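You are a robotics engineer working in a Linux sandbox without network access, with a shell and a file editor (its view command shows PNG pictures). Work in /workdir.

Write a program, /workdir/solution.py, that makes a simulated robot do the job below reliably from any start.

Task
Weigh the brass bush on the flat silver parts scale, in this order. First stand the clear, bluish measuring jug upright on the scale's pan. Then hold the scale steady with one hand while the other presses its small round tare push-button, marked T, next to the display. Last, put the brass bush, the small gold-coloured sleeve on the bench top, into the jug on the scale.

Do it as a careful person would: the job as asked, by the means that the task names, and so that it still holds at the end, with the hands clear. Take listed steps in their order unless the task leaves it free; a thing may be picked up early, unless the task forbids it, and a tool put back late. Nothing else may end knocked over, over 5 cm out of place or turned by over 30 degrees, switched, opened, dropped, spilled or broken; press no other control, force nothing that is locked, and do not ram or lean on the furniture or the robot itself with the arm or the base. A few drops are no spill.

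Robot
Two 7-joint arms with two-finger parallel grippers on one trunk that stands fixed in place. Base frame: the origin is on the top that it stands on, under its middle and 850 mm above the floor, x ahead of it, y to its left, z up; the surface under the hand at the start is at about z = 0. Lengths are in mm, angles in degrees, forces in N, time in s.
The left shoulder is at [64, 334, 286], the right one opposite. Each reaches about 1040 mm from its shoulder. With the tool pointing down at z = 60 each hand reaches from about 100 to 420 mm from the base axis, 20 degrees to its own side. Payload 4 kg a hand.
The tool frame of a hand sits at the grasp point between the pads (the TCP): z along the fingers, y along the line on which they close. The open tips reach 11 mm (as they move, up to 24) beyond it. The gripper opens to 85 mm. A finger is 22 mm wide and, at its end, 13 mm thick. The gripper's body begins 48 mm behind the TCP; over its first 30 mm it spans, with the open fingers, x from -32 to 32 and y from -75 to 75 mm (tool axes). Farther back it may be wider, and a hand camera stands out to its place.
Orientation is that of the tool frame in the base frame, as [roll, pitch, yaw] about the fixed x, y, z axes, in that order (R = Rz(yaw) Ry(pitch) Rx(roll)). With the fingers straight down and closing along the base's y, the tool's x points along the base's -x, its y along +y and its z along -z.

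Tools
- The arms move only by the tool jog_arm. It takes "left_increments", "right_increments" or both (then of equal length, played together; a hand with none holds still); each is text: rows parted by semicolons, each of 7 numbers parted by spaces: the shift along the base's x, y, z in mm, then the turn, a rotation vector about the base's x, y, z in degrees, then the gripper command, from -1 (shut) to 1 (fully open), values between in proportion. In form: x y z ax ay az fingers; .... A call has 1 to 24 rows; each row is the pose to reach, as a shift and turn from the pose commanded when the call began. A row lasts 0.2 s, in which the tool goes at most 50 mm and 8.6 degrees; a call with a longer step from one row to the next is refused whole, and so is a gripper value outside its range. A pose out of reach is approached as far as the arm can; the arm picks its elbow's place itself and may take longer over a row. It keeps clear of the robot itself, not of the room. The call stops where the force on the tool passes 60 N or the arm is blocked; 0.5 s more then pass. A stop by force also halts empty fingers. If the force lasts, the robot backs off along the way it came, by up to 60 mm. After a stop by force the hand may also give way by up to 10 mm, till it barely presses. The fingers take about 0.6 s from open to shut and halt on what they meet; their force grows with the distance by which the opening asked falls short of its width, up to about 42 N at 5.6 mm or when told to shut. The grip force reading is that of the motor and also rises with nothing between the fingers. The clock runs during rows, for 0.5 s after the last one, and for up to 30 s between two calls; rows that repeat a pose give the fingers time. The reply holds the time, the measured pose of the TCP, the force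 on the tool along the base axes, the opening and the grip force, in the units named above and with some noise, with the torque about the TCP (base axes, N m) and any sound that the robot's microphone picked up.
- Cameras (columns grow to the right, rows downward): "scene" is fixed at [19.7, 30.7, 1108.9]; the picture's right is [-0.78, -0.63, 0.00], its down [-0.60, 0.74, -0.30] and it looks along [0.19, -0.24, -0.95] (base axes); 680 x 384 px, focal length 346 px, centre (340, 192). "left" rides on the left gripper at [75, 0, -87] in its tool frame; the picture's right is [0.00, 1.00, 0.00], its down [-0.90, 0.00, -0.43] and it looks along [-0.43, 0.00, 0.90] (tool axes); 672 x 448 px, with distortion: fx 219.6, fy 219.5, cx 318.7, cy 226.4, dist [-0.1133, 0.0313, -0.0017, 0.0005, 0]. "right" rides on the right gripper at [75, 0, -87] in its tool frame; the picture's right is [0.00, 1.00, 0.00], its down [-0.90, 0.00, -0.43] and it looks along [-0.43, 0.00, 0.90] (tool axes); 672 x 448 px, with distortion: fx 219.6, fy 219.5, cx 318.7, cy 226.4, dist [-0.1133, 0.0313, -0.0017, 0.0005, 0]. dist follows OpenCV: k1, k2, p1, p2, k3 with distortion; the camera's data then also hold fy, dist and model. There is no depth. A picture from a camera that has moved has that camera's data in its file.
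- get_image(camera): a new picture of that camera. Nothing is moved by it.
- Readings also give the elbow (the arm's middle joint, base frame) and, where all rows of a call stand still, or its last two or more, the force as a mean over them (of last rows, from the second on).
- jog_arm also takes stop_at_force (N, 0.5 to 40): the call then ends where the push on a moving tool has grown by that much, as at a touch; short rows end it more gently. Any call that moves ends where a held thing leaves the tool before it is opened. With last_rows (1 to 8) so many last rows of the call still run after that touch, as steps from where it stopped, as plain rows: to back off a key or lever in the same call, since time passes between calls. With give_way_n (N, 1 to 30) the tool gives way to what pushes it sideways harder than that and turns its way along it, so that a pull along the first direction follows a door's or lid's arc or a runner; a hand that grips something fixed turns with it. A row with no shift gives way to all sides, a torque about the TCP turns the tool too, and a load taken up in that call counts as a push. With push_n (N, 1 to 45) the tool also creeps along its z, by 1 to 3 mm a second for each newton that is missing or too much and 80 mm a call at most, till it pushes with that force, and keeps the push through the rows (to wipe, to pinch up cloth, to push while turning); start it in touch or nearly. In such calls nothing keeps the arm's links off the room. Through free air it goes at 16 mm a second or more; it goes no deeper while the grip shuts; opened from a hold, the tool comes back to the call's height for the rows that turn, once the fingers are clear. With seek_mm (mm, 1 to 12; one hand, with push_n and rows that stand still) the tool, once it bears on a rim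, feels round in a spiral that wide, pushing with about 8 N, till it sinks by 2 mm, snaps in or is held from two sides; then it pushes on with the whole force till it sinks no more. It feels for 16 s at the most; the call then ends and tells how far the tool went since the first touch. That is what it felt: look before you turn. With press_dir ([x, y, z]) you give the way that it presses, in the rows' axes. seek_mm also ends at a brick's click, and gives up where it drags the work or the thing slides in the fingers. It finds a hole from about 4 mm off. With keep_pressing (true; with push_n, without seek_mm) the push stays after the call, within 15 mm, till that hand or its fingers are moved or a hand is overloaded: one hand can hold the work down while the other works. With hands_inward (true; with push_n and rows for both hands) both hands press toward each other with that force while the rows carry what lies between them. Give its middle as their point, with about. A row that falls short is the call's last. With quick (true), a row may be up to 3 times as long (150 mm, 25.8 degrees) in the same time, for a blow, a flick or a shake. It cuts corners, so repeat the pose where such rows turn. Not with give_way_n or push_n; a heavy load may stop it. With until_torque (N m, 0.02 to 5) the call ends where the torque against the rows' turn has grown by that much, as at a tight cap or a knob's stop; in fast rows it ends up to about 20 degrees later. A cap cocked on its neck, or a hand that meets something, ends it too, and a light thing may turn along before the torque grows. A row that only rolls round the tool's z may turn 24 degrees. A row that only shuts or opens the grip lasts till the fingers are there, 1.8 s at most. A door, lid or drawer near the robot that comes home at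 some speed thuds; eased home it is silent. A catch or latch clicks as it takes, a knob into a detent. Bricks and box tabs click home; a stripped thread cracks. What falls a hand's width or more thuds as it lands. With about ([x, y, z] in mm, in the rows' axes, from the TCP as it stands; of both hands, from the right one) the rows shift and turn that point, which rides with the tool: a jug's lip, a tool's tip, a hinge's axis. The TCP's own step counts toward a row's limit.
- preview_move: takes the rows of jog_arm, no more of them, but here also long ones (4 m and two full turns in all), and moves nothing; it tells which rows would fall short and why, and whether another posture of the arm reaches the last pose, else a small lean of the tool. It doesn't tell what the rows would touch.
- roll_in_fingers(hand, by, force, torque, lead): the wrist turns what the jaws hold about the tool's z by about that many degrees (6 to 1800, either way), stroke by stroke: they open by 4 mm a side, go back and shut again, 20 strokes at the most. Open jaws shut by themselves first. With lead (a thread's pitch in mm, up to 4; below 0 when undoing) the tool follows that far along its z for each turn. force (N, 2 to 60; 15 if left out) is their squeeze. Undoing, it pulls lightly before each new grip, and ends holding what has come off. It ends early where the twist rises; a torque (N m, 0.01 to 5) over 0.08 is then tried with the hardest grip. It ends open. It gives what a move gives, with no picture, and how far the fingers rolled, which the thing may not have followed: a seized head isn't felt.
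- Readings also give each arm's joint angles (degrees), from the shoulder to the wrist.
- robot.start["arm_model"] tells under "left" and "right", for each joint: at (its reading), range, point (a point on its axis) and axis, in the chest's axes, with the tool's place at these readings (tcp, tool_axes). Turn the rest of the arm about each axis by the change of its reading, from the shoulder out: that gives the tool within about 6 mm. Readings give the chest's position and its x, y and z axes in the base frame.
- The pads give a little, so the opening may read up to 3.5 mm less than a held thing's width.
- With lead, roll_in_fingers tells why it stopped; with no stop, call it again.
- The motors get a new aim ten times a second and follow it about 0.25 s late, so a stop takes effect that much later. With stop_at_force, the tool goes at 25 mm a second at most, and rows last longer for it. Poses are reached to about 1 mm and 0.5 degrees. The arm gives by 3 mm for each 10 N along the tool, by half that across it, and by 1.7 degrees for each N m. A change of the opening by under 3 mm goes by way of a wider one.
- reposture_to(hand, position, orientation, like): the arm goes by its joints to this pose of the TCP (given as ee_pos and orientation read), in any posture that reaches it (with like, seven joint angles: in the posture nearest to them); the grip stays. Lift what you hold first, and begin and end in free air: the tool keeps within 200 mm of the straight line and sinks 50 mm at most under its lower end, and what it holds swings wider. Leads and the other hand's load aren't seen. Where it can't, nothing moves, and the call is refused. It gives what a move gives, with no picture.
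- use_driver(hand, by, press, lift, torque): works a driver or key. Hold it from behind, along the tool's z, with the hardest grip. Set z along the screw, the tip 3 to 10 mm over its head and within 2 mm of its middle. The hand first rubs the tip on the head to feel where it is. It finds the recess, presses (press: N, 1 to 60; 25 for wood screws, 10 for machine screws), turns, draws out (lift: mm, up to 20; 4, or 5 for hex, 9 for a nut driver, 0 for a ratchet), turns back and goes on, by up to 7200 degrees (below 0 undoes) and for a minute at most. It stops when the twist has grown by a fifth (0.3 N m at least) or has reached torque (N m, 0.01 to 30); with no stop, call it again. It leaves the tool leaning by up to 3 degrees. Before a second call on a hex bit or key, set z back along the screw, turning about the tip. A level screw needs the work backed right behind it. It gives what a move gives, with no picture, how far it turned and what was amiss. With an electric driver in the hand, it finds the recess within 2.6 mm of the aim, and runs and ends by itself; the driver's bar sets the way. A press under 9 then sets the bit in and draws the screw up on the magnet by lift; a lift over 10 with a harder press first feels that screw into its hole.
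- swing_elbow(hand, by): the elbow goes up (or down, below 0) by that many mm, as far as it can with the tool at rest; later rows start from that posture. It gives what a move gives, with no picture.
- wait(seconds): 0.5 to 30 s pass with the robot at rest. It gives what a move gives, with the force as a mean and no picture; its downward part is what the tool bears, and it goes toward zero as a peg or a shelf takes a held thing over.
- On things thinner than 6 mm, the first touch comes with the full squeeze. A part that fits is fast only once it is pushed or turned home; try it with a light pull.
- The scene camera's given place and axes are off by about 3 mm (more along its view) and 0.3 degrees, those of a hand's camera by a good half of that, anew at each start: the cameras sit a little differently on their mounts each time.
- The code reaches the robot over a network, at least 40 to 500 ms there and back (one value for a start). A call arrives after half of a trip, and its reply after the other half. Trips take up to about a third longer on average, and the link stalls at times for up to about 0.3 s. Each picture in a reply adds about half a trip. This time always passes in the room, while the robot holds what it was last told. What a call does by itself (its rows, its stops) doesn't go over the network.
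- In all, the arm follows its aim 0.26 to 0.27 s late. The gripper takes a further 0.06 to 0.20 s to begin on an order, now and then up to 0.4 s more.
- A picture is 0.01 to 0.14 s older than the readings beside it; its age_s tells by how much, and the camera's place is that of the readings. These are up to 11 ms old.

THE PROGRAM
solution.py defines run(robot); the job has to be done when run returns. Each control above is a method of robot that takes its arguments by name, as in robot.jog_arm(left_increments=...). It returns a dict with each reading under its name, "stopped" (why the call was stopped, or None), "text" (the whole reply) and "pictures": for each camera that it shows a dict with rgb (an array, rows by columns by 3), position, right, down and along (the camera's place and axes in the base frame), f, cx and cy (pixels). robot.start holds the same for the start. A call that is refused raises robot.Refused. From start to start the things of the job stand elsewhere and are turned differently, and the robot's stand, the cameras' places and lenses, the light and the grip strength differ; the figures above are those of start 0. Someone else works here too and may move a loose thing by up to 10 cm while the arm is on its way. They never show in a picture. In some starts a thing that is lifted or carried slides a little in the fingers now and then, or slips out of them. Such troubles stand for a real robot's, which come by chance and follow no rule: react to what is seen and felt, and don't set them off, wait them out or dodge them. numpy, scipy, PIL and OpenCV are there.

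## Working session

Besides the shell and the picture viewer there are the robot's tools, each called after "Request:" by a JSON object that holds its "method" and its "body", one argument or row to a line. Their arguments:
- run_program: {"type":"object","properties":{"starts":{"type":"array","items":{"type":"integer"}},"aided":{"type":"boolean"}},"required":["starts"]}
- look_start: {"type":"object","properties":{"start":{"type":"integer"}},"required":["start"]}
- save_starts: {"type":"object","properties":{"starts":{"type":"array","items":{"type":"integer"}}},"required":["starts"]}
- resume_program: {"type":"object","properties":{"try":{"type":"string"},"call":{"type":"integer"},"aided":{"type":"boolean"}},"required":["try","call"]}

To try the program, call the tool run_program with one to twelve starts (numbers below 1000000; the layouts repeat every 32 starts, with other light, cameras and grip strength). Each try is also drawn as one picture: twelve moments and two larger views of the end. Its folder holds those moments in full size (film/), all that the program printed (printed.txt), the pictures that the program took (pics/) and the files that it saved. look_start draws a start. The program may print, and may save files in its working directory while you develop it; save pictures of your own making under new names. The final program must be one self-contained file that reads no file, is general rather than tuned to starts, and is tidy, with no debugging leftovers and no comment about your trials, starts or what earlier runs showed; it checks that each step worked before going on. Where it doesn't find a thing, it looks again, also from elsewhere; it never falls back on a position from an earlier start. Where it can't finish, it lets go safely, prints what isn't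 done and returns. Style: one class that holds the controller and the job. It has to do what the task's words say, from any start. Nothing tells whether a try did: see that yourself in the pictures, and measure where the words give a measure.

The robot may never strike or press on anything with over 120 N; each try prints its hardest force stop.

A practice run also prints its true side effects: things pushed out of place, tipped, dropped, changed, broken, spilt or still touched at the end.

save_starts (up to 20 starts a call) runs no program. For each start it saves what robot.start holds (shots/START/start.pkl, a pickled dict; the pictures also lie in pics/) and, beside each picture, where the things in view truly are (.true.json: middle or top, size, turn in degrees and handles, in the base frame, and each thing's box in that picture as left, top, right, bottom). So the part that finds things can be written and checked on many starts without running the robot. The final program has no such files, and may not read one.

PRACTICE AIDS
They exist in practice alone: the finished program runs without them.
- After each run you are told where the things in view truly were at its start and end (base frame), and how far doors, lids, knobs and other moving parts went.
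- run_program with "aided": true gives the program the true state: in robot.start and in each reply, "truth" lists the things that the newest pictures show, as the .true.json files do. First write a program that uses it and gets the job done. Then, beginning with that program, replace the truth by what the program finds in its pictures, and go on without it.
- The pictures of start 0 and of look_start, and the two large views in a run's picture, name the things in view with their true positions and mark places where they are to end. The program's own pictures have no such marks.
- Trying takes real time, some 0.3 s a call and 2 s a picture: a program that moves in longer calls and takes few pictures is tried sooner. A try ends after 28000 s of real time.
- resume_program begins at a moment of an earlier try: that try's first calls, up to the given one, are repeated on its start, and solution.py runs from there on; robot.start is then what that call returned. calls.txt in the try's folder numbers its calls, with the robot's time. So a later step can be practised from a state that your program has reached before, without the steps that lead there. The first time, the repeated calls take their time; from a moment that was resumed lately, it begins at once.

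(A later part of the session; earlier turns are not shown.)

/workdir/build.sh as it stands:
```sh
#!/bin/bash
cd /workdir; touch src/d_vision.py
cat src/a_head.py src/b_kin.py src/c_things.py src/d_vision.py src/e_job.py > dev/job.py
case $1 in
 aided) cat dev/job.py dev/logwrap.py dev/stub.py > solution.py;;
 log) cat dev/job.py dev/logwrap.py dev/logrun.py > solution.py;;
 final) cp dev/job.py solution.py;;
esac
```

```bash
cd /workdir && python3 dev/jl.py 047 | sed 's/<rear hold>.*//; s/| GRIP w[91][0-9]*\.[0-9] .*//' | cut -c1-900
```

```text
start1069 | GRIP w3.4 z73/0 j150(3.4) z111/0 F-1.6 j151(3.4) z112/0 F-1.6 j150(3.4) z111/0 <INJECT slid over scale> F-1.6 <Setback: the jug has slid down in the fingers.> j170(3.4) z131/0 F-1.6 j170(3.4) z131/0 F-1.7 j170(3.4) z131/0 F-1.5 j!112(3.4) z73/0 OPEN | GRIP w3.3 j150(3.3) z111/0 F-1.5 j!150(4.2) z73/1 F0.2 <Setback: the jug has slid down in the fingers.> j!150(4.2) OPEN | GRIP w3.6 z73/0 j150(4.0) z110/0 F-1.5 j151(3.4) z105/1 F-1.5 j150(3.4) z104/1 F-1.7 R150(3.4) Sl j150(3.4) j!136(3.4) z91/1 Sl OPEN <INJECT off pan> <Setback: the jug has left the middle of the pan> <128 heard thud> <Setback: the bush slipped out of the right hand> 
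start1071 <lookout right scale+jug+bush> <lookout left jug> | GRIP w4.0 z73/0 j151(4.0) z111/0 F-1.3 j150(4.0) z111/0 F-1.5 j149(4.0) z109/1 F-1.4 R150(4.0) j150(4.0) z110/0 <INJECT slid over scale> F-1.8 <Setback: the jug has slid down in the fingers.> j170(4.0) z131/0 F-1.4 j170(4.0) z131/0 F-1.6 j170(4.0) z130/0 F-1.7 j169(4.0) z130/0 F-1.7 R170(4.0) j!112(4.0) z73/0 OPEN | GRIP w3.9 j150(3.9) z110/0 F-1.4 j149(3.9) z109/1 F-1.7 j151(3.9) z112/0 F-1.5 R150(3.9) j149(3.9) z110/1 F-1.6 Sr j149(3.9) z110/0 j!130(3.9) z91/0 Sr OPEN 
start1076 | GRIP w4.2 j150(4.2) z111/0 F-1.6 j150(4.2) z111/0 F-1.4 j152(4.2) z113/0 <INJECT slid over scale> F-1.3 <Setback: the jug has slid down in the fingers.> j171(4.2) z132/0 F-1.7 j170(4.2) z132/0 F-1.4 j168(4.2) z129/0 F-2.0 j!112(4.2) z73/0 OPEN | GRIP w4.5 j150(4.5) z111/0 F-1.6 j150(4.5) z111/0 F-1.8 j152(4.5) z112/1 F-1.6 R150(4.5) z110/0 Sl j150(4.5) j!130(4.5) z91/0 Sl OPEN 
start1079 | GRIP w5.1 j150(5.1) z111/0 F-1.7 j150(5.1) z110/1 F-1.6 j150(5.1) z110/0 <INJECT slid over scale> F-1.5 <Setback: the jug has slid down in the fingers.> j170(5.1) z130/0 F-1.6 j170(5.1) z130/0 F-1.3 j170(5.1) z131/0 F-1.5 j!113(5.1) z73/0 OPEN | GRIP w5.1 j151(5.1) z73/0 F3.8 <Setback: the jug has slid down in the fingers.> j!151(5.1) OPEN | GRIP w5.1 j151(5.1) z112/0 F-1.6 j151(4.7) z111/1 F-1.6 j150(4.7) z110/1 F-1.6 Sl j150(4.7) j!131(4.7) z91/1 Sl OPEN 
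start1085 | GRIP w4.6 z73/0 j151(4.6) z111/0 F-1.6 j149(4.6) z109/0 F-1.5 j150(4.2) z110/3 <INJECT slid over scale> F-1.4 <Setback: the jug has slid down in the fingers.> j170(4.2) z131/3 F-1.4 j170(4.2) z131/3 F-1.4 j171(4.2) z131/3 F-1.6 j!115(4.2) z76/3 OPEN | GRIP w4.9 z73/0 j149(4.9) z110/0 F-1.5 j151(4.9) z112/0 F-1.6 j150(4.6) z111/0 F-1.7 R150(4.6) Sl j150(4.6) z111/0 j!130(4.6) z91/0 Sl OPEN <INJECT off pan> <Setback: the jug has left the middle of the pan> <119 heard thud> <Setback: the bush slipped out of the left hand.> <Setback: the bush slipped out of the left hand.> 
```

```bash
cd /workdir && ./build.sh final && cp solution.py dev/final_c.py && rm -rf src_v5 && cp -r src src_v5 && awk 'length>102 {print FILENAME": "FNR": "length}' solution.py; grep -nE "open\(|pickle|truth|imwrite|np\.save|LOG|DEBUG|PINCH_HEIGHT" solution.py; md5sum solution.py; diff dev/final_b.py solution.py
```

```text
290d4cbc5218595f150f578b27796216  solution.py
255c255
< PINCH_HEIGHT = JUG_HEIGHT - 12
---
> JUG_WEIGHT, PINCH_DEPTH = 1.6, 33.0
305c305,308
<     """Tool poses that pinch the jug's wall; a grasp is angle from the handle, side and lean."""
---
>     """Tool poses that pinch the jug's wall; a grasp is angle from the handle, side and lean.
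> 
>     The pinch is as deep as the palm allows, so that the pads keep a sliding jug upright.
>     """
308,309c311,313
<     position = jug[..., :3] + (JUG_RIM - 3) * heading(outward) + PINCH_HEIGHT * UP
<     return make_pose(position, outward + 90 * side, JUG_SLOPE * side, lean)
---
>     depth = np.expand_dims(PINCH_DEPTH - (lean / 7) ** 2, -1)
>     wall = (JUG_RIM - 2 - depth / 13) * heading(outward) + (JUG_HEIGHT - depth) * UP
>     return make_pose(jug[..., :3] + wall, outward + 90 * side, JUG_SLOPE * side, lean)
687c691
<     JUG_HOVER, JUG_CARRY, BUSH_HOVER, TOUCH_HOVER = 74.0, 52.0, 60.0, 32.0
---
>     JUG_HOVER, JUG_CARRY, BUSH_HOVER, TOUCH_HOVER = 95.0, 38.0, 60.0, 32.0
1110,1112c1114
<         if np.isfinite(routes[best][0]):
<             self.follow(hand, routes[best][1])
<         else:
---
>         if not np.isfinite(routes[best][0]):
1113a1116,1119
>         elif self.load[hand]["name"] == "jug":
>             self.feel_way(hand, routes[best][1])
>         else:
>             self.follow(hand, routes[best][1])
1115a1122,1133
>     def feel_way(self, hand, corners):
>         """Take the jug through these postures so slowly that a touch stops it."""
>         self.check_jug_hangs(hand)
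>         for corner in corners:
>             met = self.shift(hand, pose_from(*tool_frame(hand, corner)), speed=25, stop_at_force=3)
>             self.check_jug_hangs(hand)
>             if met:
>                 raise self.mishap(hand, "the jug met something on its way")
>             self.free_height[hand] = self.pose(hand)[2]
>             if np.abs(corner - self.joints(hand)).max() > 6:
>                 self.follow(hand, [corner])
> 
1138c1156
<                            "balls": placed(balls, np.zeros(3), pose_axes(here).T)}
---
>                            "balls": placed(balls, np.zeros(3), pose_axes(here).T), "go back": True}
1141,1142c1159,1160
<     def forget_load(self, hand):
<         """From now on expect the load to stand under the hand, till a picture shows it."""
---
>     def place_under(self, hand):
>         """Where the load would stand if it were lowered."""
1144c1162
<         name, turned = load["name"], pose[3] - load["from"][3]
---
>         turned = pose[3] - load["from"][3]
1146c1164,1168
<         place = standing(np.append(position, load["place"][3] + turned), self.places["scale"])
---
>         return standing(np.append(position, load["place"][3] + turned), self.places["scale"])
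> 
>     def forget_load(self, hand):
>         """From now on expect the load to stand under the hand, till a picture shows it."""
>         name, place = self.load[hand]["name"], self.place_under(hand)
1156a1179,1187
>     def check_jug_hangs(self, hand):
>         """A jug that has slid down onto the bench is to be let go there, if clear of the scale."""
>         self.wait(0.5)
>         self.check_load(hand)
>         if self.state[f"{hand}_mean force"][2] > -JUG_WEIGHT / 2:
>             foot = within_thing(self.places["scale"], self.place_under(hand)[:3])
>             self.load[hand]["go back"] &= (np.abs(foot[:2]) < SCALE_HALF + JUG_FOOT).all()
>             raise RuntimeError("the jug has slid down in the fingers")
> 
1163c1194
<         """Set the load down where it was taken from; failing that, next time, where it is."""
---
>         """Set the load down where it was taken from or, if it is not to go back, where it is."""
1165,1167c1196,1199
<         if not load.get("going back"):
<             load["going back"] = True
<             self.carry(hand, load["from"][None], 45.0, 0.0)
---
>         if load["go back"]:
>             load["go back"] = False
>             self.rise(hand, 20.0)
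>             self.carry(hand, load["from"][None], 58.0, 0.0)
1196c1228
<             cost += 0.3 * np.abs(grasps[2])
---
>             cost += 0.6 * np.abs(grasps[2])
```

Request:
{"method": "run_program", "body": {
  "starts": [3072,3073,3074,3075,3076,3077,3078,3079,3080,3081,3082]
}}

```text
start 3072: the program ran to its end; ended at 248 s after 108 calls; force stops 0; side effects: none; picture: runs/048_start3072/film.png
truly, at the start (base frame, mm): measuring jug middle [323.0, -461.0, 73.0], turned -11.0 degrees; parts scale pan top [213.0, -67.0, 18.0], turned -101.0 degrees; parts scale middle [195.0, -63.0, 9.0], turned -101.0 degrees; parts scale tare button middle [100.0, -100.0, 19.0], slid to -0.0 (shut 0.0, open 2.0); brass bush middle [131.0, 180.0, 16.0], turned 55.0 degrees; jug top [309.0, -458.0, 4.0], turned -11.0 degrees; spray degreaser trigger middle [657.0, -36.0, 225.0], turned to -0.0 degrees (shut 0.0, open 20.0); lid middle [670.0, -620.0, 210.0], turned -90.0 degrees
truly, at the end (base frame, mm): measuring jug middle [220.0, -59.0, 91.0], turned -15.0 degrees; parts scale pan top [213.0, -67.0, 18.0], turned -101.0 degrees; parts scale middle [195.0, -63.0, 9.0], turned -101.0 degrees; parts scale tare button middle [100.0, -100.0, 19.0], slid to -0.0 (shut 0.0, open 2.0); brass bush middle [202.0, -55.0, 38.0], turned 131.0 degrees; jug top [206.0, -55.0, 22.0], turned -15.0 degrees; orange blank middle [330.0, 410.0, 69.0], turned 30.0 degrees; orange blank middle [330.0, 670.0, 69.0], turned 70.0 degrees; green plug gauge middle [520.0, 390.0, 64.0], turned -90.0 degrees; lid middle [670.0, -620.0, 210.0], turned -90.0 degrees; washer middle [510.0, -468.0, 1.0], turned -90.0 degrees; orange blank middle [522.0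, 682.0, 73.0], turned -10.0 degrees; washer middle [510.0, -400.0, 1.0], turned -90.0 degrees; washer middle [521.0, -434.0, 1.0], turned -90.0 degrees; red plug gauge middle [540.0, 290.0, 64.0], turned -90.0 degrees; steel parts dish middle [460.0, -270.0, 21.0], turned -90.0 degrees
truly, parts that move: parts scale tare button slides from 0 (shut) to 2 (open) mm: -0 at the start, -0 to 1.6 on the way, -0 at the end; spray degreaser trigger turns from 0 (shut) to 20 (open) degrees: -0 at the start, -0 to -0 on the way, -0 at the end; right bench drawer slides from 0 (shut) to 380 (open) mm: 0 at the start, 0 to 0 on the way, 0 at the end
Setback: the jug is not where it was seen before.
Done.

start 3073: the program ran to its end; ended at 198 s after 97 calls; force stops 0; side effects: none; picture: runs/048_start3073/film.png
truly, at the start (base frame, mm): measuring jug middle [254.0, -61.0, 73.0], turned 111.0 degrees; parts scale pan top [220.0, -611.0, 18.0], turned 103.0 degrees; parts scale middle [237.0, -607.0, 9.0], turned 103.0 degrees; parts scale tare button middle [309.0, -534.0, 19.0], slid to -0.0 (shut 0.0, open 2.0); brass bush middle [51.0, -711.0, 16.0], turned 96.0 degrees; jug top [259.0, -75.0, 4.0], turned 111.0 degrees
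truly, at the end (base frame, mm): measuring jug middle [218.0, -599.0, 91.0], turned 109.0 degrees; parts scale middle [237.0, -607.0, 9.0], turned 103.0 degrees; parts scale tare button middle [309.0, -534.0, 19.0], slid to -0.0 (shut 0.0, open 2.0); brass bush middle [225.0, -615.0, 38.0], turned 68.0 degrees; jug top [223.0, -613.0, 22.0], turned 109.0 degrees
truly, parts that move: parts scale tare button slides from 0 (shut) to 2 (open) mm: -0 at the start, -0 to 1.6 on the way, -0 at the end; right bench drawer slides from 0 (shut) to 380 (open) mm: 0 at the start, 0 to 0 on the way, 0 at the end; left bench drawer slides from 0 (shut) to 380 (open) mm: 0 at the start, 0 to 0 on the way, 0 at the end
Done.

start 3074: the program ran to its end; ended at 183 s after 93 calls; force stops 0; side effects: none; picture: runs/048_start3074/film.png
truly, at the start (base frame, mm): measuring jug middle [203.0, -180.0, 73.0], turned 150.0 degrees; parts scale pan top [263.0, -551.0, 18.0], turned 133.0 degrees; parts scale middle [276.0, -539.0, 9.0], turned 133.0 degrees; parts scale tare button middle [301.0, -440.0, 19.0], slid to -0.0 (shut 0.0, open 2.0); brass bush middle [45.0, -637.0, 16.0], turned -132.0 degrees; jug top [216.0, -187.0, 4.0], turned 150.0 degrees
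truly, at the end (base frame, mm): measuring jug middle [244.0, -546.0, 91.0], turned 159.0 degrees; parts scale middle [276.0, -539.0, 9.0], turned 133.0 degrees; parts scale tare button middle [301.0, -440.0, 19.0], slid to -0.0 (shut 0.0, open 2.0); brass bush middle [263.0, -548.0, 38.0], turned -12.0 degrees; jug top [258.0, -551.0, 22.0], turned 159.0 degrees
truly, parts that move: parts scale tare button slides from 0 (shut) to 2 (open) mm: -0 at the start, -0 to 1.4 on the way, -0 at the end; left bench drawer slides from 0 (shut) to 380 (open) mm: 0 at the start, 0 to 0 on the way, 0 at the end; spray degreaser trigger turns from 0 (shut) to 20 (open) degrees: -0 at the start, -0 to -0 on the way, -0 at the end
Done.

start 3075: the program ran to its end; ended at 185 s after 87 calls; force stops 0; side effects: none; picture: runs/048_start3075/film.png
truly, at the start (base frame, mm): measuring jug middle [132.0, 94.0, 73.0], turned -92.0 degrees; parts scale pan top [171.0, -119.0, 18.0], turned 93.0 degrees; parts scale middle [189.0, -118.0, 9.0], turned 93.0 degrees; parts scale tare button middle [272.0, -59.0, 19.0], slid to -0.0 (shut 0.0, open 2.0); brass bush middle [243.0, -268.0, 16.0], turned -43.0 degrees; jug top [133.0, 109.0, 4.0], turned -92.0 degrees
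truly, at the end (base frame, mm): measuring jug middle [159.0, -128.0, 91.0], turned -145.0 degrees; parts scale pan top [171.0, -119.0, 18.0], turned 93.0 degrees; parts scale middle [189.0, -118.0, 9.0], turned 93.0 degrees; parts scale tare button middle [272.0, -59.0, 19.0], slid to -0.0 (shut 0.0, open 2.0); brass bush middle [177.0, -120.0, 38.0], turned -81.0 degrees; jug top [170.0, -120.0, 22.0], turned -145.0 degrees
truly, parts that move: parts scale tare button slides from 0 (shut) to 2 (open) mm: -0 at the start, -0 to 1.6 on the way, -0 at the end; right bench drawer slides from 0 (shut) to 380 (open) mm: 0 at the start, 0 to 0 on the way, 0 at the end
Done.

start 3076: the program ran to its end; ended at 198 s after 97 calls; force stops 0; side effects: none; picture: runs/048_start3076/film.png
truly, at the start (base frame, mm): measuring jug middle [271.0, 232.0, 73.0], turned 27.0 degrees; parts scale pan top [188.0, -105.0, 18.0], turned 124.0 degrees; parts scale middle [203.0, -95.0, 9.0], turned 124.0 degrees; parts scale tare button middle [243.0, -1.0, 19.0], slid to -0.0 (shut 0.0, open 2.0); brass bush middle [177.0, -293.0, 16.0], turned 134.0 degrees; jug top [258.0, 225.0, 4.0], turned 27.0 degrees
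truly, at the end (base frame, mm): measuring jug middle [189.0, -119.0, 91.0], turned -82.0 degrees; parts scale pan top [188.0, -105.0, 18.0], turned 125.0 degrees; parts scale middle [203.0, -95.0, 9.0], turned 125.0 degrees; parts scale tare button middle [243.0, -1.0, 19.0], slid to -0.0 (shut 0.0, open 2.0); brass bush middle [205.0, -98.0, 38.0], turned 137.0 degrees; jug top [187.0, -104.0, 22.0], turned -82.0 degrees
truly, parts that move: parts scale tare button slides from 0 (shut) to 2 (open) mm: -0 at the start, -0 to 1.6 on the way, -0 at the end; spray degreaser trigger turns from 0 (shut) to 20 (open) degrees: -0 at the start, -0 to -0 on the way, -0 at the end
Setback: the bush is not where it was seen before.
Done.

start 3077: the program ran to its end; ended at 175 s after 95 calls; force stops 0; side effects: none; picture: runs/048_start3077/film.png
truly, at the start (base frame, mm): measuring jug middle [177.0, -61.0, 73.0], turned 26.0 degrees; parts scale pan top [267.0, 135.0, 18.0], turned -90.0 degrees; parts scale middle [249.0, 135.0, 9.0], turned -90.0 degrees; parts scale tare button middle [163.0, 80.0, 19.0], slid to -0.0 (shut 0.0, open 2.0); brass bush middle [404.0, 177.0, 16.0], turned -88.0 degrees; jug top [164.0, -67.0, 4.0], turned 26.0 degrees; red plug gauge middle [540.0, 440.0, 64.0], turned -90.0 degrees; inspection card middle [430.0, 300.0, 1.0], turned -90.0 degrees; orange blank middle [330.0, 560.0, 69.0], turned 30.0 degrees; fifty millimetre gauge block middle [540.0, 355.0, 5.0], turned -95.0 degrees; thirty millimetre gauge block middle [540.0, 307.0, 5.0], turned -91.0 degrees; twenty millimetre gauge block middle [540.0, 259.0, 5.0], turned -87.0 degrees; green plug gauge middle [520.0, 540.0, 64.0], turned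 -90.0 degrees; steel parts dish middle [460.0, -120.0, 21.0], turned -90.0 degrees; ten millimetre gauge block middle [540.0, 211.0, 5.0], turned -83.0 degrees; grey blank middle [670.0, 520.0, 69.0], turned -90.0 degrees
truly, at the end (base frame, mm): measuring jug middle [280.0, 135.0, 91.0], turned -1.0 degrees; parts scale pan top [267.0, 135.0, 18.0], turned -90.0 degrees; parts scale middle [249.0, 135.0, 9.0], turned -90.0 degrees; parts scale tare button middle [163.0, 80.0, 19.0], slid to -0.0 (shut 0.0, open 2.0); brass bush middle [262.0, 146.0, 38.0], turned -75.0 degrees; jug top [265.0, 135.0, 22.0], turned -1.0 degrees; orange blank middle [330.0, 560.0, 69.0], turned 30.0 degrees; lid middle [670.0, -470.0, 210.0], turned -90.0 degrees; microfibre cloth middle [342.0, -542.0, 3.0]; green plug gauge middle [520.0, 540.0, 64.0], turned -90.0 degrees; red plug gauge middle [540.0, 440.0, 64.0], turned -90.0 degrees; sponge middle [535.0, -480.0, 16.0]; inspection card middle [430.0, 300.0, 1.0], turned -90.0 degrees; aluminium slug middle [550.0, -600.0, 30.0], turned -90.0 degrees; water bottle middle [670.0, -470.0, 107.0], turned -90.0 degrees
truly, parts that move: parts scale tare button slides from 0 (shut) to 2 (open) mm: -0 at the start, -0 to 1.8 on the way, -0 at the end; right bench drawer slides from 0 (shut) to 380 (open) mm: 0 at the start, 0 to 0 on the way, 0 at the end; left bench drawer slides from 0 (shut) to 380 (open) mm: 0 at the start, 0 to 0 on the way, 0 at the end; spray degreaser trigger turns from 0 (shut) to 20 (open) degrees: -0 at the start, -0 to -0 on the way, -0 at the end
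Done.

start 3078: the program ran to its end; ended at 189 s after 93 calls; force stops 0; side effects: none; picture: runs/048_start3078/film.png
truly, at the start (base frame, mm): measuring jug middle [179.0, 86.0, 73.0], turned -132.0 degrees; parts scale pan top [262.0, 347.0, 18.0], turned -83.0 degrees; parts scale middle [244.0, 345.0, 9.0], turned -83.0 degrees; parts scale tare button middle [165.0, 280.0, 19.0], slid to -0.0 (shut 0.0, open 2.0); brass bush middle [75.0, 593.0, 16.0], turned -1.0 degrees; jug top [189.0, 97.0, 4.0], turned -132.0 degrees; spray degreaser trigger middle [658.0, 364.0, 225.0], turned to -0.0 degrees (shut 0.0, open 20.0); steel parts dish middle [460.0, 130.0, 21.0], turned -90.0 degrees; washer middle [510.0, 0.0, 1.0], turned -90.0 degrees; washer middle [521.0, -34.0, 1.0], turned -90.0 degrees; nut middle [615.0, 158.0, 18.0], turned -121.0 degrees; washer middle [622.0, 127.0, 15.0], turned 128.0 degrees; washer middle [510.0, -68.0, 1.0], turned -90.0 degrees; nut middle [650.0, 113.0, 18.0], turned 139.0 degrees; bolt middle [648.0, 152.0, 23.0], turned 90.0 degrees; wing nut middle [634.0, 182.0, 24.0], turned -157.0 degrees
truly, at the end (base frame, mm): measuring jug middle [267.0, 363.0, 91.0], turned 64.0 degrees; parts scale pan top [262.0, 347.0, 18.0], turned -83.0 degrees; parts scale middle [244.0, 345.0, 9.0], turned -83.0 degrees; parts scale tare button middle [165.0, 280.0, 19.0], slid to -0.0 (shut 0.0, open 2.0); brass bush middle [236.0, 360.0, 38.0], turned 117.0 degrees; jug top [260.0, 350.0, 22.0], turned 64.0 degrees; spray degreaser trigger middle [658.0, 364.0, 225.0], turned to -0.0 degrees (shut 0.0, open 20.0); inspection card middle [430.0, 550.0, 1.0], turned -90.0 degrees; rubber stamp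 middle [530.0, 350.0, 39.0], turned -90.0 degrees; microfibre cloth middle [342.0, -292.0, 3.0]; aluminium slug middle [550.0, -350.0, 30.0], turned -90.0 degrees; ten millimetre gauge block middle [540.0, 461.0, 5.0], turned -83.0 degrees; twenty millimetre gauge block middle [540.0, 509.0, 5.0], turned -87.0 degrees; aluminium slug middle [586.0, -405.0, 30.0], turned -90.0 degrees; lid middle [670.0, -220.0, 210.0], turned -90.0 degrees; thirty millimetre gauge block middle [540.0, 557.0, 5.0], turned -91.0 degrees
truly, parts that move: parts scale tare button slides from 0 (shut) to 2 (open) mm: -0 at the start, -0 to 1.5 on the way, -0 at the end; spray degreaser trigger turns from 0 (shut) to 20 (open) degrees: -0 at the start, -0 to -0 on the way, -0 at the end; right bench drawer slides from 0 (shut) to 380 (open) mm: 0 at the start, 0 to 0 on the way, 0 at the end; left bench drawer slides from 0 (shut) to 380 (open) mm: 0 at the start, 0 to 0 on the way, 0 at the end
Done.

start 3079: the program ran to its end; ended at 187 s after 94 calls; force stops 0; side effects: none; picture: runs/048_start3079/film.png
truly, at the start (base frame, mm): measuring jug middle [257.0, -280.0, 73.0], turned -37.0 degrees; parts scale pan top [216.0, -69.0, 18.0], turned -95.0 degrees; parts scale middle [198.0, -68.0, 9.0], turned -95.0 degrees; parts scale tare button middle [108.0, -116.0, 19.0], slid to -0.0 (shut 0.0, open 2.0); brass bush middle [84.0, 159.0, 16.0], turned -102.0 degrees; jug top [245.0, -271.0, 4.0], turned -37.0 degrees; spray degreaser trigger middle [657.0, 14.0, 225.0], turned to -0.0 degrees (shut 0.0, open 20.0); lid middle [670.0, -570.0, 210.0], turned -90.0 degrees; spray degreaser middle [670.0, -20.0, 135.0], turned -70.0 degrees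; washer middle [510.0, -418.0, 1.0], turned -90.0 degrees; washer middle [521.0, -384.0, 1.0], turned -90.0 degrees; rubber stamp middle [530.0, 0.0, 39.0], turned -90.0 degrees; washer middle [510.0, -350.0, 1.0], turned -90.0 degrees; water bottle middle [670.0, -570.0, 107.0], turned -90.0 degrees; sponge middle [535.0, -580.0, 16.0]; steel parts dish middle [460.0, -220.0, 21.0], turned -90.0 degrees
truly, at the end (base frame, mm): measuring jug middle [230.0, -71.0, 91.0], turned -3.0 degrees; parts scale pan top [216.0, -69.0, 18.0], turned -95.0 degrees; parts scale middle [198.0, -68.0, 9.0], turned -95.0 degrees; parts scale tare button middle [108.0, -116.0, 19.0], slid to -0.0 (shut 0.0, open 2.0); brass bush middle [213.0, -70.0, 38.0], turned 173.0 degrees; jug top [215.0, -70.0, 22.0], turned -3.0 degrees; orange blank middle [330.0, 460.0, 69.0], turned 30.0 degrees; green plug gauge middle [520.0, 440.0, 64.0], turned -90.0 degrees; orange blank middle [330.0, 720.0, 69.0], turned 70.0 degrees; red plug gauge middle [540.0, 340.0, 64.0], turned -90.0 degrees; washer middle [510.0, -418.0, 1.0], turned -90.0 degrees; microfibre cloth middle [342.0, -642.0, 3.0]; washer middle [521.0, -384.0, 1.0], turned -90.0 degrees; sponge middle [535.0, -580.0, 16.0]; washer middle [510.0, -350.0, 1.0], turned -90.0 degrees
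truly, parts that move: parts scale tare button slides from 0 (shut) to 2 (open) mm: -0 at the start, -0 to 1.5 on the way, -0 at the end; spray degreaser trigger turns from 0 (shut) to 20 (open) degrees: -0 at the start, -0 to -0 on the way, -0 at the end
Done.

start 3080: the program ran to its end; ended at 224 s after 98 calls; force stops 0; side effects: none; picture: runs/048_start3080/film.png
truly, at the start (base frame, mm): measuring jug middle [195.0, -590.0, 73.0], turned 35.0 degrees; parts scale pan top [137.0, -155.0, 18.0], turned -92.0 degrees; parts scale middle [119.0, -154.0, 9.0], turned -92.0 degrees; brass bush middle [291.0, -29.0, 16.0], turned 78.0 degrees; jug top [183.0, -598.0, 4.0], turned 35.0 degrees; spray degreaser trigger middle [607.0, -186.0, 225.0], turned to -0.0 degrees (shut 0.0, open 20.0); red plug gauge middle [490.0, 140.0, 64.0], turned -90.0 degrees; thirty millimetre gauge block middle [490.0, 7.0, 5.0], turned -91.0 degrees; twenty millimetre gauge block middle [490.0, -41.0, 5.0], turned -87.0 degrees; fifty millimetre gauge block middle [490.0, 55.0, 5.0], turned -95.0 degrees; ten millimetre gauge block middle [490.0, -89.0, 5.0], turned -83.0 degrees; spray degreaser middle [620.0, -220.0, 135.0], turned -70.0 degrees; inspection card middle [380.0, 0.0, 1.0], turned -90.0 degrees; steel setting ring middle [600.0, -20.0, 11.0], turned -90.0 degrees; rubber stamp middle [480.0, -200.0, 39.0], turned -90.0 degrees; grey blank middle [620.0, 220.0, 69.0], turned -90.0 degrees
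truly, at the end (base frame, mm): measuring jug middle [140.0, -141.0, 91.0], turned 91.0 degrees; parts scale pan top [137.0, -155.0, 18.0], turned -92.0 degrees; parts scale middle [119.0, -154.0, 9.0], turned -92.0 degrees; parts scale tare button middle [31.0, -206.0, 19.0], slid to -0.0 (shut 0.0, open 2.0); brass bush middle [138.0, -160.0, 38.0], turned 83.0 degrees; jug top [140.0, -156.0, 22.0], turned 91.0 degrees; orange blank middle [280.0, 520.0, 69.0], turned 70.0 degrees; orange blank middle [472.0, 532.0, 73.0], turned -10.0 degrees; orange blank middle [280.0, 260.0, 69.0], turned 30.0 degrees; steel parts dish middle [410.0, -420.0, 21.0], turned -90.0 degrees; spray degreaser trigger middle [607.0, -186.0, 225.0], turned to -0.0 degrees (shut 0.0, open 20.0); orange blank middle [600.0, 535.0, 73.0], turned -90.0 degrees; orange blank middle [605.0, 405.0, 73.0], turned -50.0 degrees; washer middle [460.0, -550.0, 1.0], turned -90.0 degrees; washer middle [471.0, -584.0, 1.0], turned -90.0 degrees; grey parts tray middle [540.0, 470.0, 18.0], turned -89.0 degrees
truly, parts that move: spray degreaser trigger turns from 0 (shut) to 20 (open) degrees: -0 at the start, -0 to -0 on the way, -0 at the end; parts scale tare button slides from 0 (shut) to 2 (open) mm: -0 at the start, -0 to 1.6 on the way, -0 at the end
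Done.

start 3081: the program ran to its end; ended at 198 s after 92 calls; force stops 0; side effects: none; picture: runs/048_start3081/film.png
truly, at the start (base frame, mm): measuring jug middle [234.0, -311.0, 73.0], turned 8.0 degrees; parts scale pan top [221.0, -91.0, 18.0], turned -107.0 degrees; parts scale middle [204.0, -86.0, 9.0], turned -107.0 degrees; parts scale tare button middle [106.0, -113.0, 19.0], slid to -0.0 (shut 0.0, open 2.0); brass bush middle [134.0, 267.0, 16.0], turned -122.0 degrees; jug top [220.0, -313.0, 4.0], turned 8.0 degrees; spray degreaser trigger middle [657.0, -136.0, 225.0], turned to -0.0 degrees (shut 0.0, open 20.0); steel parts dish middle [460.0, -370.0, 21.0], turned -90.0 degrees
truly, at the end (base frame, mm): measuring jug middle [239.0, -86.0, 91.0], turned 15.0 degrees; parts scale pan top [221.0, -91.0, 18.0], turned -107.0 degrees; parts scale middle [204.0, -86.0, 9.0], turned -107.0 degrees; parts scale tare button middle [106.0, -113.0, 19.0], slid to -0.0 (shut 0.0, open 2.0); brass bush middle [225.0, -104.0, 38.0], turned -157.0 degrees; jug top [225.0, -90.0, 22.0], turned 15.0 degrees; orange blank middle [330.0, 570.0, 69.0], turned 70.0 degrees; orange blank middle [330.0, 310.0, 69.0], turned 30.0 degrees; orange blank middle [522.0, 582.0, 73.0], turned -10.0 degrees; steel parts dish middle [460.0, -370.0, 21.0], turned -90.0 degrees; washer middle [510.0, -500.0, 1.0], turned -90.0 degrees; green plug gauge middle [520.0, 290.0, 64.0], turned -90.0 degrees; washer middle [521.0, -534.0, 1.0], turned -90.0 degrees; washer middle [510.0, -568.0, 1.0], turned -90.0 degrees; orange blank middle [655.0, 455.0, 73.0], turned -50.0 degrees
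truly, parts that move: parts scale tare button slides from 0 (shut) to 2 (open) mm: -0 at the start, -0 to 1.6 on the way, -0 at the end; spray degreaser trigger turns from 0 (shut) to 20 (open) degrees: -0 at the start, -0 to -0 on the way, -0 at the end; left bench drawer slides from 0 (shut) to 380 (open) mm: 0 at the start, 0 to 0 on the way, 0 at the end
Done.

start 3082: the program ran to its end; ended at 243 s after 119 calls; force stops 0; side effects: bush is still touched; picture: runs/048_start3082/film.png
truly, at the start (base frame, mm): measuring jug middle [244.0, -67.0, 73.0], turned -134.0 degrees; parts scale pan top [267.0, 135.0, 18.0], turned -90.0 degrees; parts scale middle [249.0, 135.0, 9.0], turned -90.0 degrees; parts scale tare button middle [163.0, 80.0, 19.0], slid to -0.0 (shut 0.0, open 2.0); brass bush middle [102.0, 239.0, 16.0], turned -175.0 degrees; jug top [254.0, -56.0, 4.0], turned -134.0 degrees; spray degreaser trigger middle [657.0, 114.0, 225.0], turned to -0.0 degrees (shut 0.0, open 20.0); spray degreaser middle [670.0, 80.0, 135.0], turned -70.0 degrees; rubber stamp middle [530.0, 100.0, 39.0], turned -90.0 degrees; steel parts dish middle [460.0, -120.0, 21.0], turned -90.0 degrees; nut middle [615.0, -92.0, 18.0], turned -121.0 degrees; wing nut middle [634.0, -68.0, 24.0], turned -157.0 degrees; orange blank middle [330.0, 560.0, 69.0], turned 30.0 degrees; red plug gauge middle [540.0, 440.0, 64.0], turned -90.0 degrees; washer middle [622.0, -123.0, 15.0], turned 128.0 degrees; bolt middle [648.0, -98.0, 23.0], turned 90.0 degrees
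truly, at the end (base frame, mm): measuring jug middle [273.0, 125.0, 91.0], turned -63.0 degrees; parts scale pan top [267.0, 135.0, 18.0], turned -90.0 degrees; parts scale middle [249.0, 135.0, 9.0], turned -90.0 degrees; parts scale tare button middle [163.0, 80.0, 19.0], slid to -0.0 (shut 0.0, open 2.0); brass bush middle [117.0, 325.0, 18.0], turned 132.0 degrees; jug top [266.0, 138.0, 22.0], turned -63.0 degrees; orange blank middle [330.0, 560.0, 69.0], turned 30.0 degrees; lid middle [670.0, -470.0, 210.0], turned -90.0 degrees; microfibre cloth middle [342.0, -542.0, 3.0]; green plug gauge middle [520.0, 540.0, 64.0], turned -90.0 degrees; red plug gauge middle [540.0, 440.0, 64.0], turned -90.0 degrees; sponge middle [535.0, -480.0, 16.0]; inspection card middle [430.0, 300.0, 1.0], turned -90.0 degrees; aluminium slug middle [550.0, -600.0, 30.0], turned -90.0 degrees; water bottle middle [670.0, -470.0, 107.0], turned -90.0 degrees
truly, parts that move: parts scale tare button slides from 0 (shut) to 2 (open) mm: -0 at the start, -0 to 1.6 on the way, -0 at the end; spray degreaser trigger turns from 0 (shut) to 20 (open) degrees: -0 at the start, -0 to -0 on the way, -0 at the end
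Setback: the bush slipped out of the right hand.
Setback: the bush slipped out of the right hand.
Setback: no hand can take the bush to the jug.
Setback: no hand can take the bush to the jug.
Setback: no hand can take the bush to the jug.
Setback: no hand can take the bush to the jug.
Setback: no hand can take the bush to the jug.
Setback: no hand can take the bush to the jug.
Setback: no hand can take the bush to the jug.
Setback: no hand can take the bush to the jug.
Setback: no hand can take the bush to the jug.
Not done: putting the bush into the jug.
```

```bash
cd /workdir && md5sum solution.py dev/final_c.py && ls runs | tail -15 && ls runs/048_start3082 runs/048_start3082/pics | head -100 && cat runs/048_start3082/printed.txt && cat runs/048_start3082/calls.txt | cut -c1-200
```

```text
290d4cbc5218595f150f578b27796216  solution.py
290d4cbc5218595f150f578b27796216  dev/final_c.py
047_start1071
047_start1076
047_start1079
047_start1085
048_start3072
048_start3073
048_start3074
048_start3075
048_start3076
048_start3077
048_start3078
048_start3079
048_start3080
048_start3081
048_start3082
runs/048_start3082:
calls.txt
film
film.png
pics
printed.txt
solution.py

runs/048_start3082/pics:
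000_left.json
000_left.png
000_right.json
000_right.png
000_scene.json
000_scene.png
001_scene.json
001_scene.png
002_left.json
002_left.png
003_right.json
003_right.png
011_left.json
011_left.png
013_left.json
013_left.png
016_left.json
016_left.png
029_left.json
029_left.png
033_left.json
033_left.png
036_scene.json
036_scene.png
037_left.json
037_left.png
038_right.json
038_right.png
045_left.json
045_left.png
051_right.json
051_right.png
054_left.json
054_left.png
059_right.json
059_right.png
069_left.json
069_left.png
070_right.json
070_right.png
071_scene.json
071_scene.png
072_left.json
072_left.png
073_right.json
073_right.png
082_right.json
082_right.png
085_right.json
085_right.png
087_right.json
087_right.png
089_right.json
089_right.png
095_scene.json
095_scene.png
096_left.json
096_left.png
097_right.json
097_right.png
101_right.json
101_right.png
103_right.json
103_right.png
105_right.json
105_right.png
110_scene.json
110_scene.png
111_left.json
111_left.png
112_right.json
112_right.png
113_scene.json
113_scene.png
114_left.json
114_left.png
115_right.json
115_right.png
116_scene.json
116_scene.png
117_left.json
117_left.png
118_right.json
118_right.png
119_scene.json
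119_scene.png
120_left.json
120_left.png
121_right.json
121_right.png
122_scene.json
Setback: the bush slipped out of the right hand.
Setback: the bush slipped out of the right hand.
Setback: no hand can take the bush to the jug.
Setback: no hand can take the bush to the jug.
Setback: no hand can take the bush to the jug.
Setback: no hand can take the bush to the jug.
Setback: no hand can take the bush to the jug.
Setback: no hand can take the bush to the jug.
Setback: no hand can take the bush to the jug.
Setback: no hand can take the bush to the jug.
Setback: no hand can take the bush to the jug.
Not done: putting the bush into the jug.
1 0.2 s get_image
2 0.5 s get_image
3 0.8 s get_image
4 7.8 s jog_arm
5 10.4 s reposture_to
6 12.6 s reposture_to
7 16.2 s reposture_to
8 18.0 s reposture_to
9 18.1 s get_image
10 20.6 s jog_arm
11 20.8 s get_image
12 25.2 s jog_arm
13 25.4 s get_image
14 27.7 s jog_arm
15 28.9 s jog_arm
16 30.8 s wait
17 36.6 s jog_arm
18 37.7 s wait
19 39.0 s reposture_to
20 44.7 s jog_arm
21 45.8 s wait
22 47.1 s reposture_to
23 47.3 s get_image
24 49.4 s jog_arm
25 51.9 s jog_arm
26 52.0 s get_image
27 54.7 s jog_arm
28 56.7 s jog_arm
29 56.9 s get_image
30 57.2 s get_image
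31 57.5 s get_image
32 66.1 s jog_arm
33 67.8 s jog_arm
34 70.2 s reposture_to
35 77.2 s reposture_to
36 77.3 s get_image
37 81.2 s reposture_to
38 84.3 s reposture_to
39 87.3 s reposture_to
40 88.4 s reposture_to
41 88.6 s get_image
42 92.1 s reposture_to
43 92.3 s get_image
44 94.9 s jog_arm
45 97.7 s jog_arm
46 100.0 s jog_arm
47 100.1 s get_image
48 103.2 s jog_arm
49 106.9 s jog_arm
50 108.7 s jog_arm
51 111.4 s wait
52 113.3 s jog_arm
53 114.3 s jog_arm
54 115.4 s jog_arm
55 115.5 s get_image
56 116.0 s get_image
57 116.4 s get_image
58 116.7 s get_image
59 117.0 s get_image
60 123.7 s jog_arm
61 127.2 s reposture_to
62 129.7 s reposture_to
63 132.6 s reposture_to
64 135.2 s reposture_to
65 137.8 s reposture_to
66 137.9 s get_image
67 141.4 s reposture_to
68 141.6 s get_image
69 143.8 s jog_arm
70 143.9 s get_image
71 146.8 s jog_arm
72 146.9 s get_image
73 148.8 s jog_arm
74 150.3 s jog_arm
75 151.1 s jog_arm
76 152.2 s jog_arm
77 152.3 s get_image
78 152.7 s get_image
79 153.0 s get_image
80 160.4 s jog_arm
81 161.3 s reposture_to
82 161.5 s get_image
83 163.7 s jog_arm
84 163.9 s get_image
85 166.7 s jog_arm
86 166.8 s get_image
87 168.6 s jog_arm
88 170.1 s jog_arm
89 174.6 s reposture_to
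90 174.7 s get_image
91 175.0 s get_image
92 175.3 s get_image
93 181.7 s get_image
94 182.1 s get_image
95 182.4 s get_image
96 188.6 s get_image
97 188.9 s get_image
98 189.2 s get_image
99 195.3 s get_image
100 195.7 s get_image
101 196.0 s get_image
102 202.2 s get_image
103 202.5 s get_image
104 202.8 s get_image
105 208.9 s get_image
106 209.2 s get_image
107 209.5 s get_image
108 215.7 s get_image
109 216.1 s get_image
110 216.4 s get_image
111 222.8 s get_image
112 223.1 s get_image
113 223.4 s get_image
114 229.6 s get_image
115 229.9 s get_image
116 230.2 s get_image
117 238.1 s reposture_to
118 240.7 s reposture_to
119 243.1 s reposture_to
```

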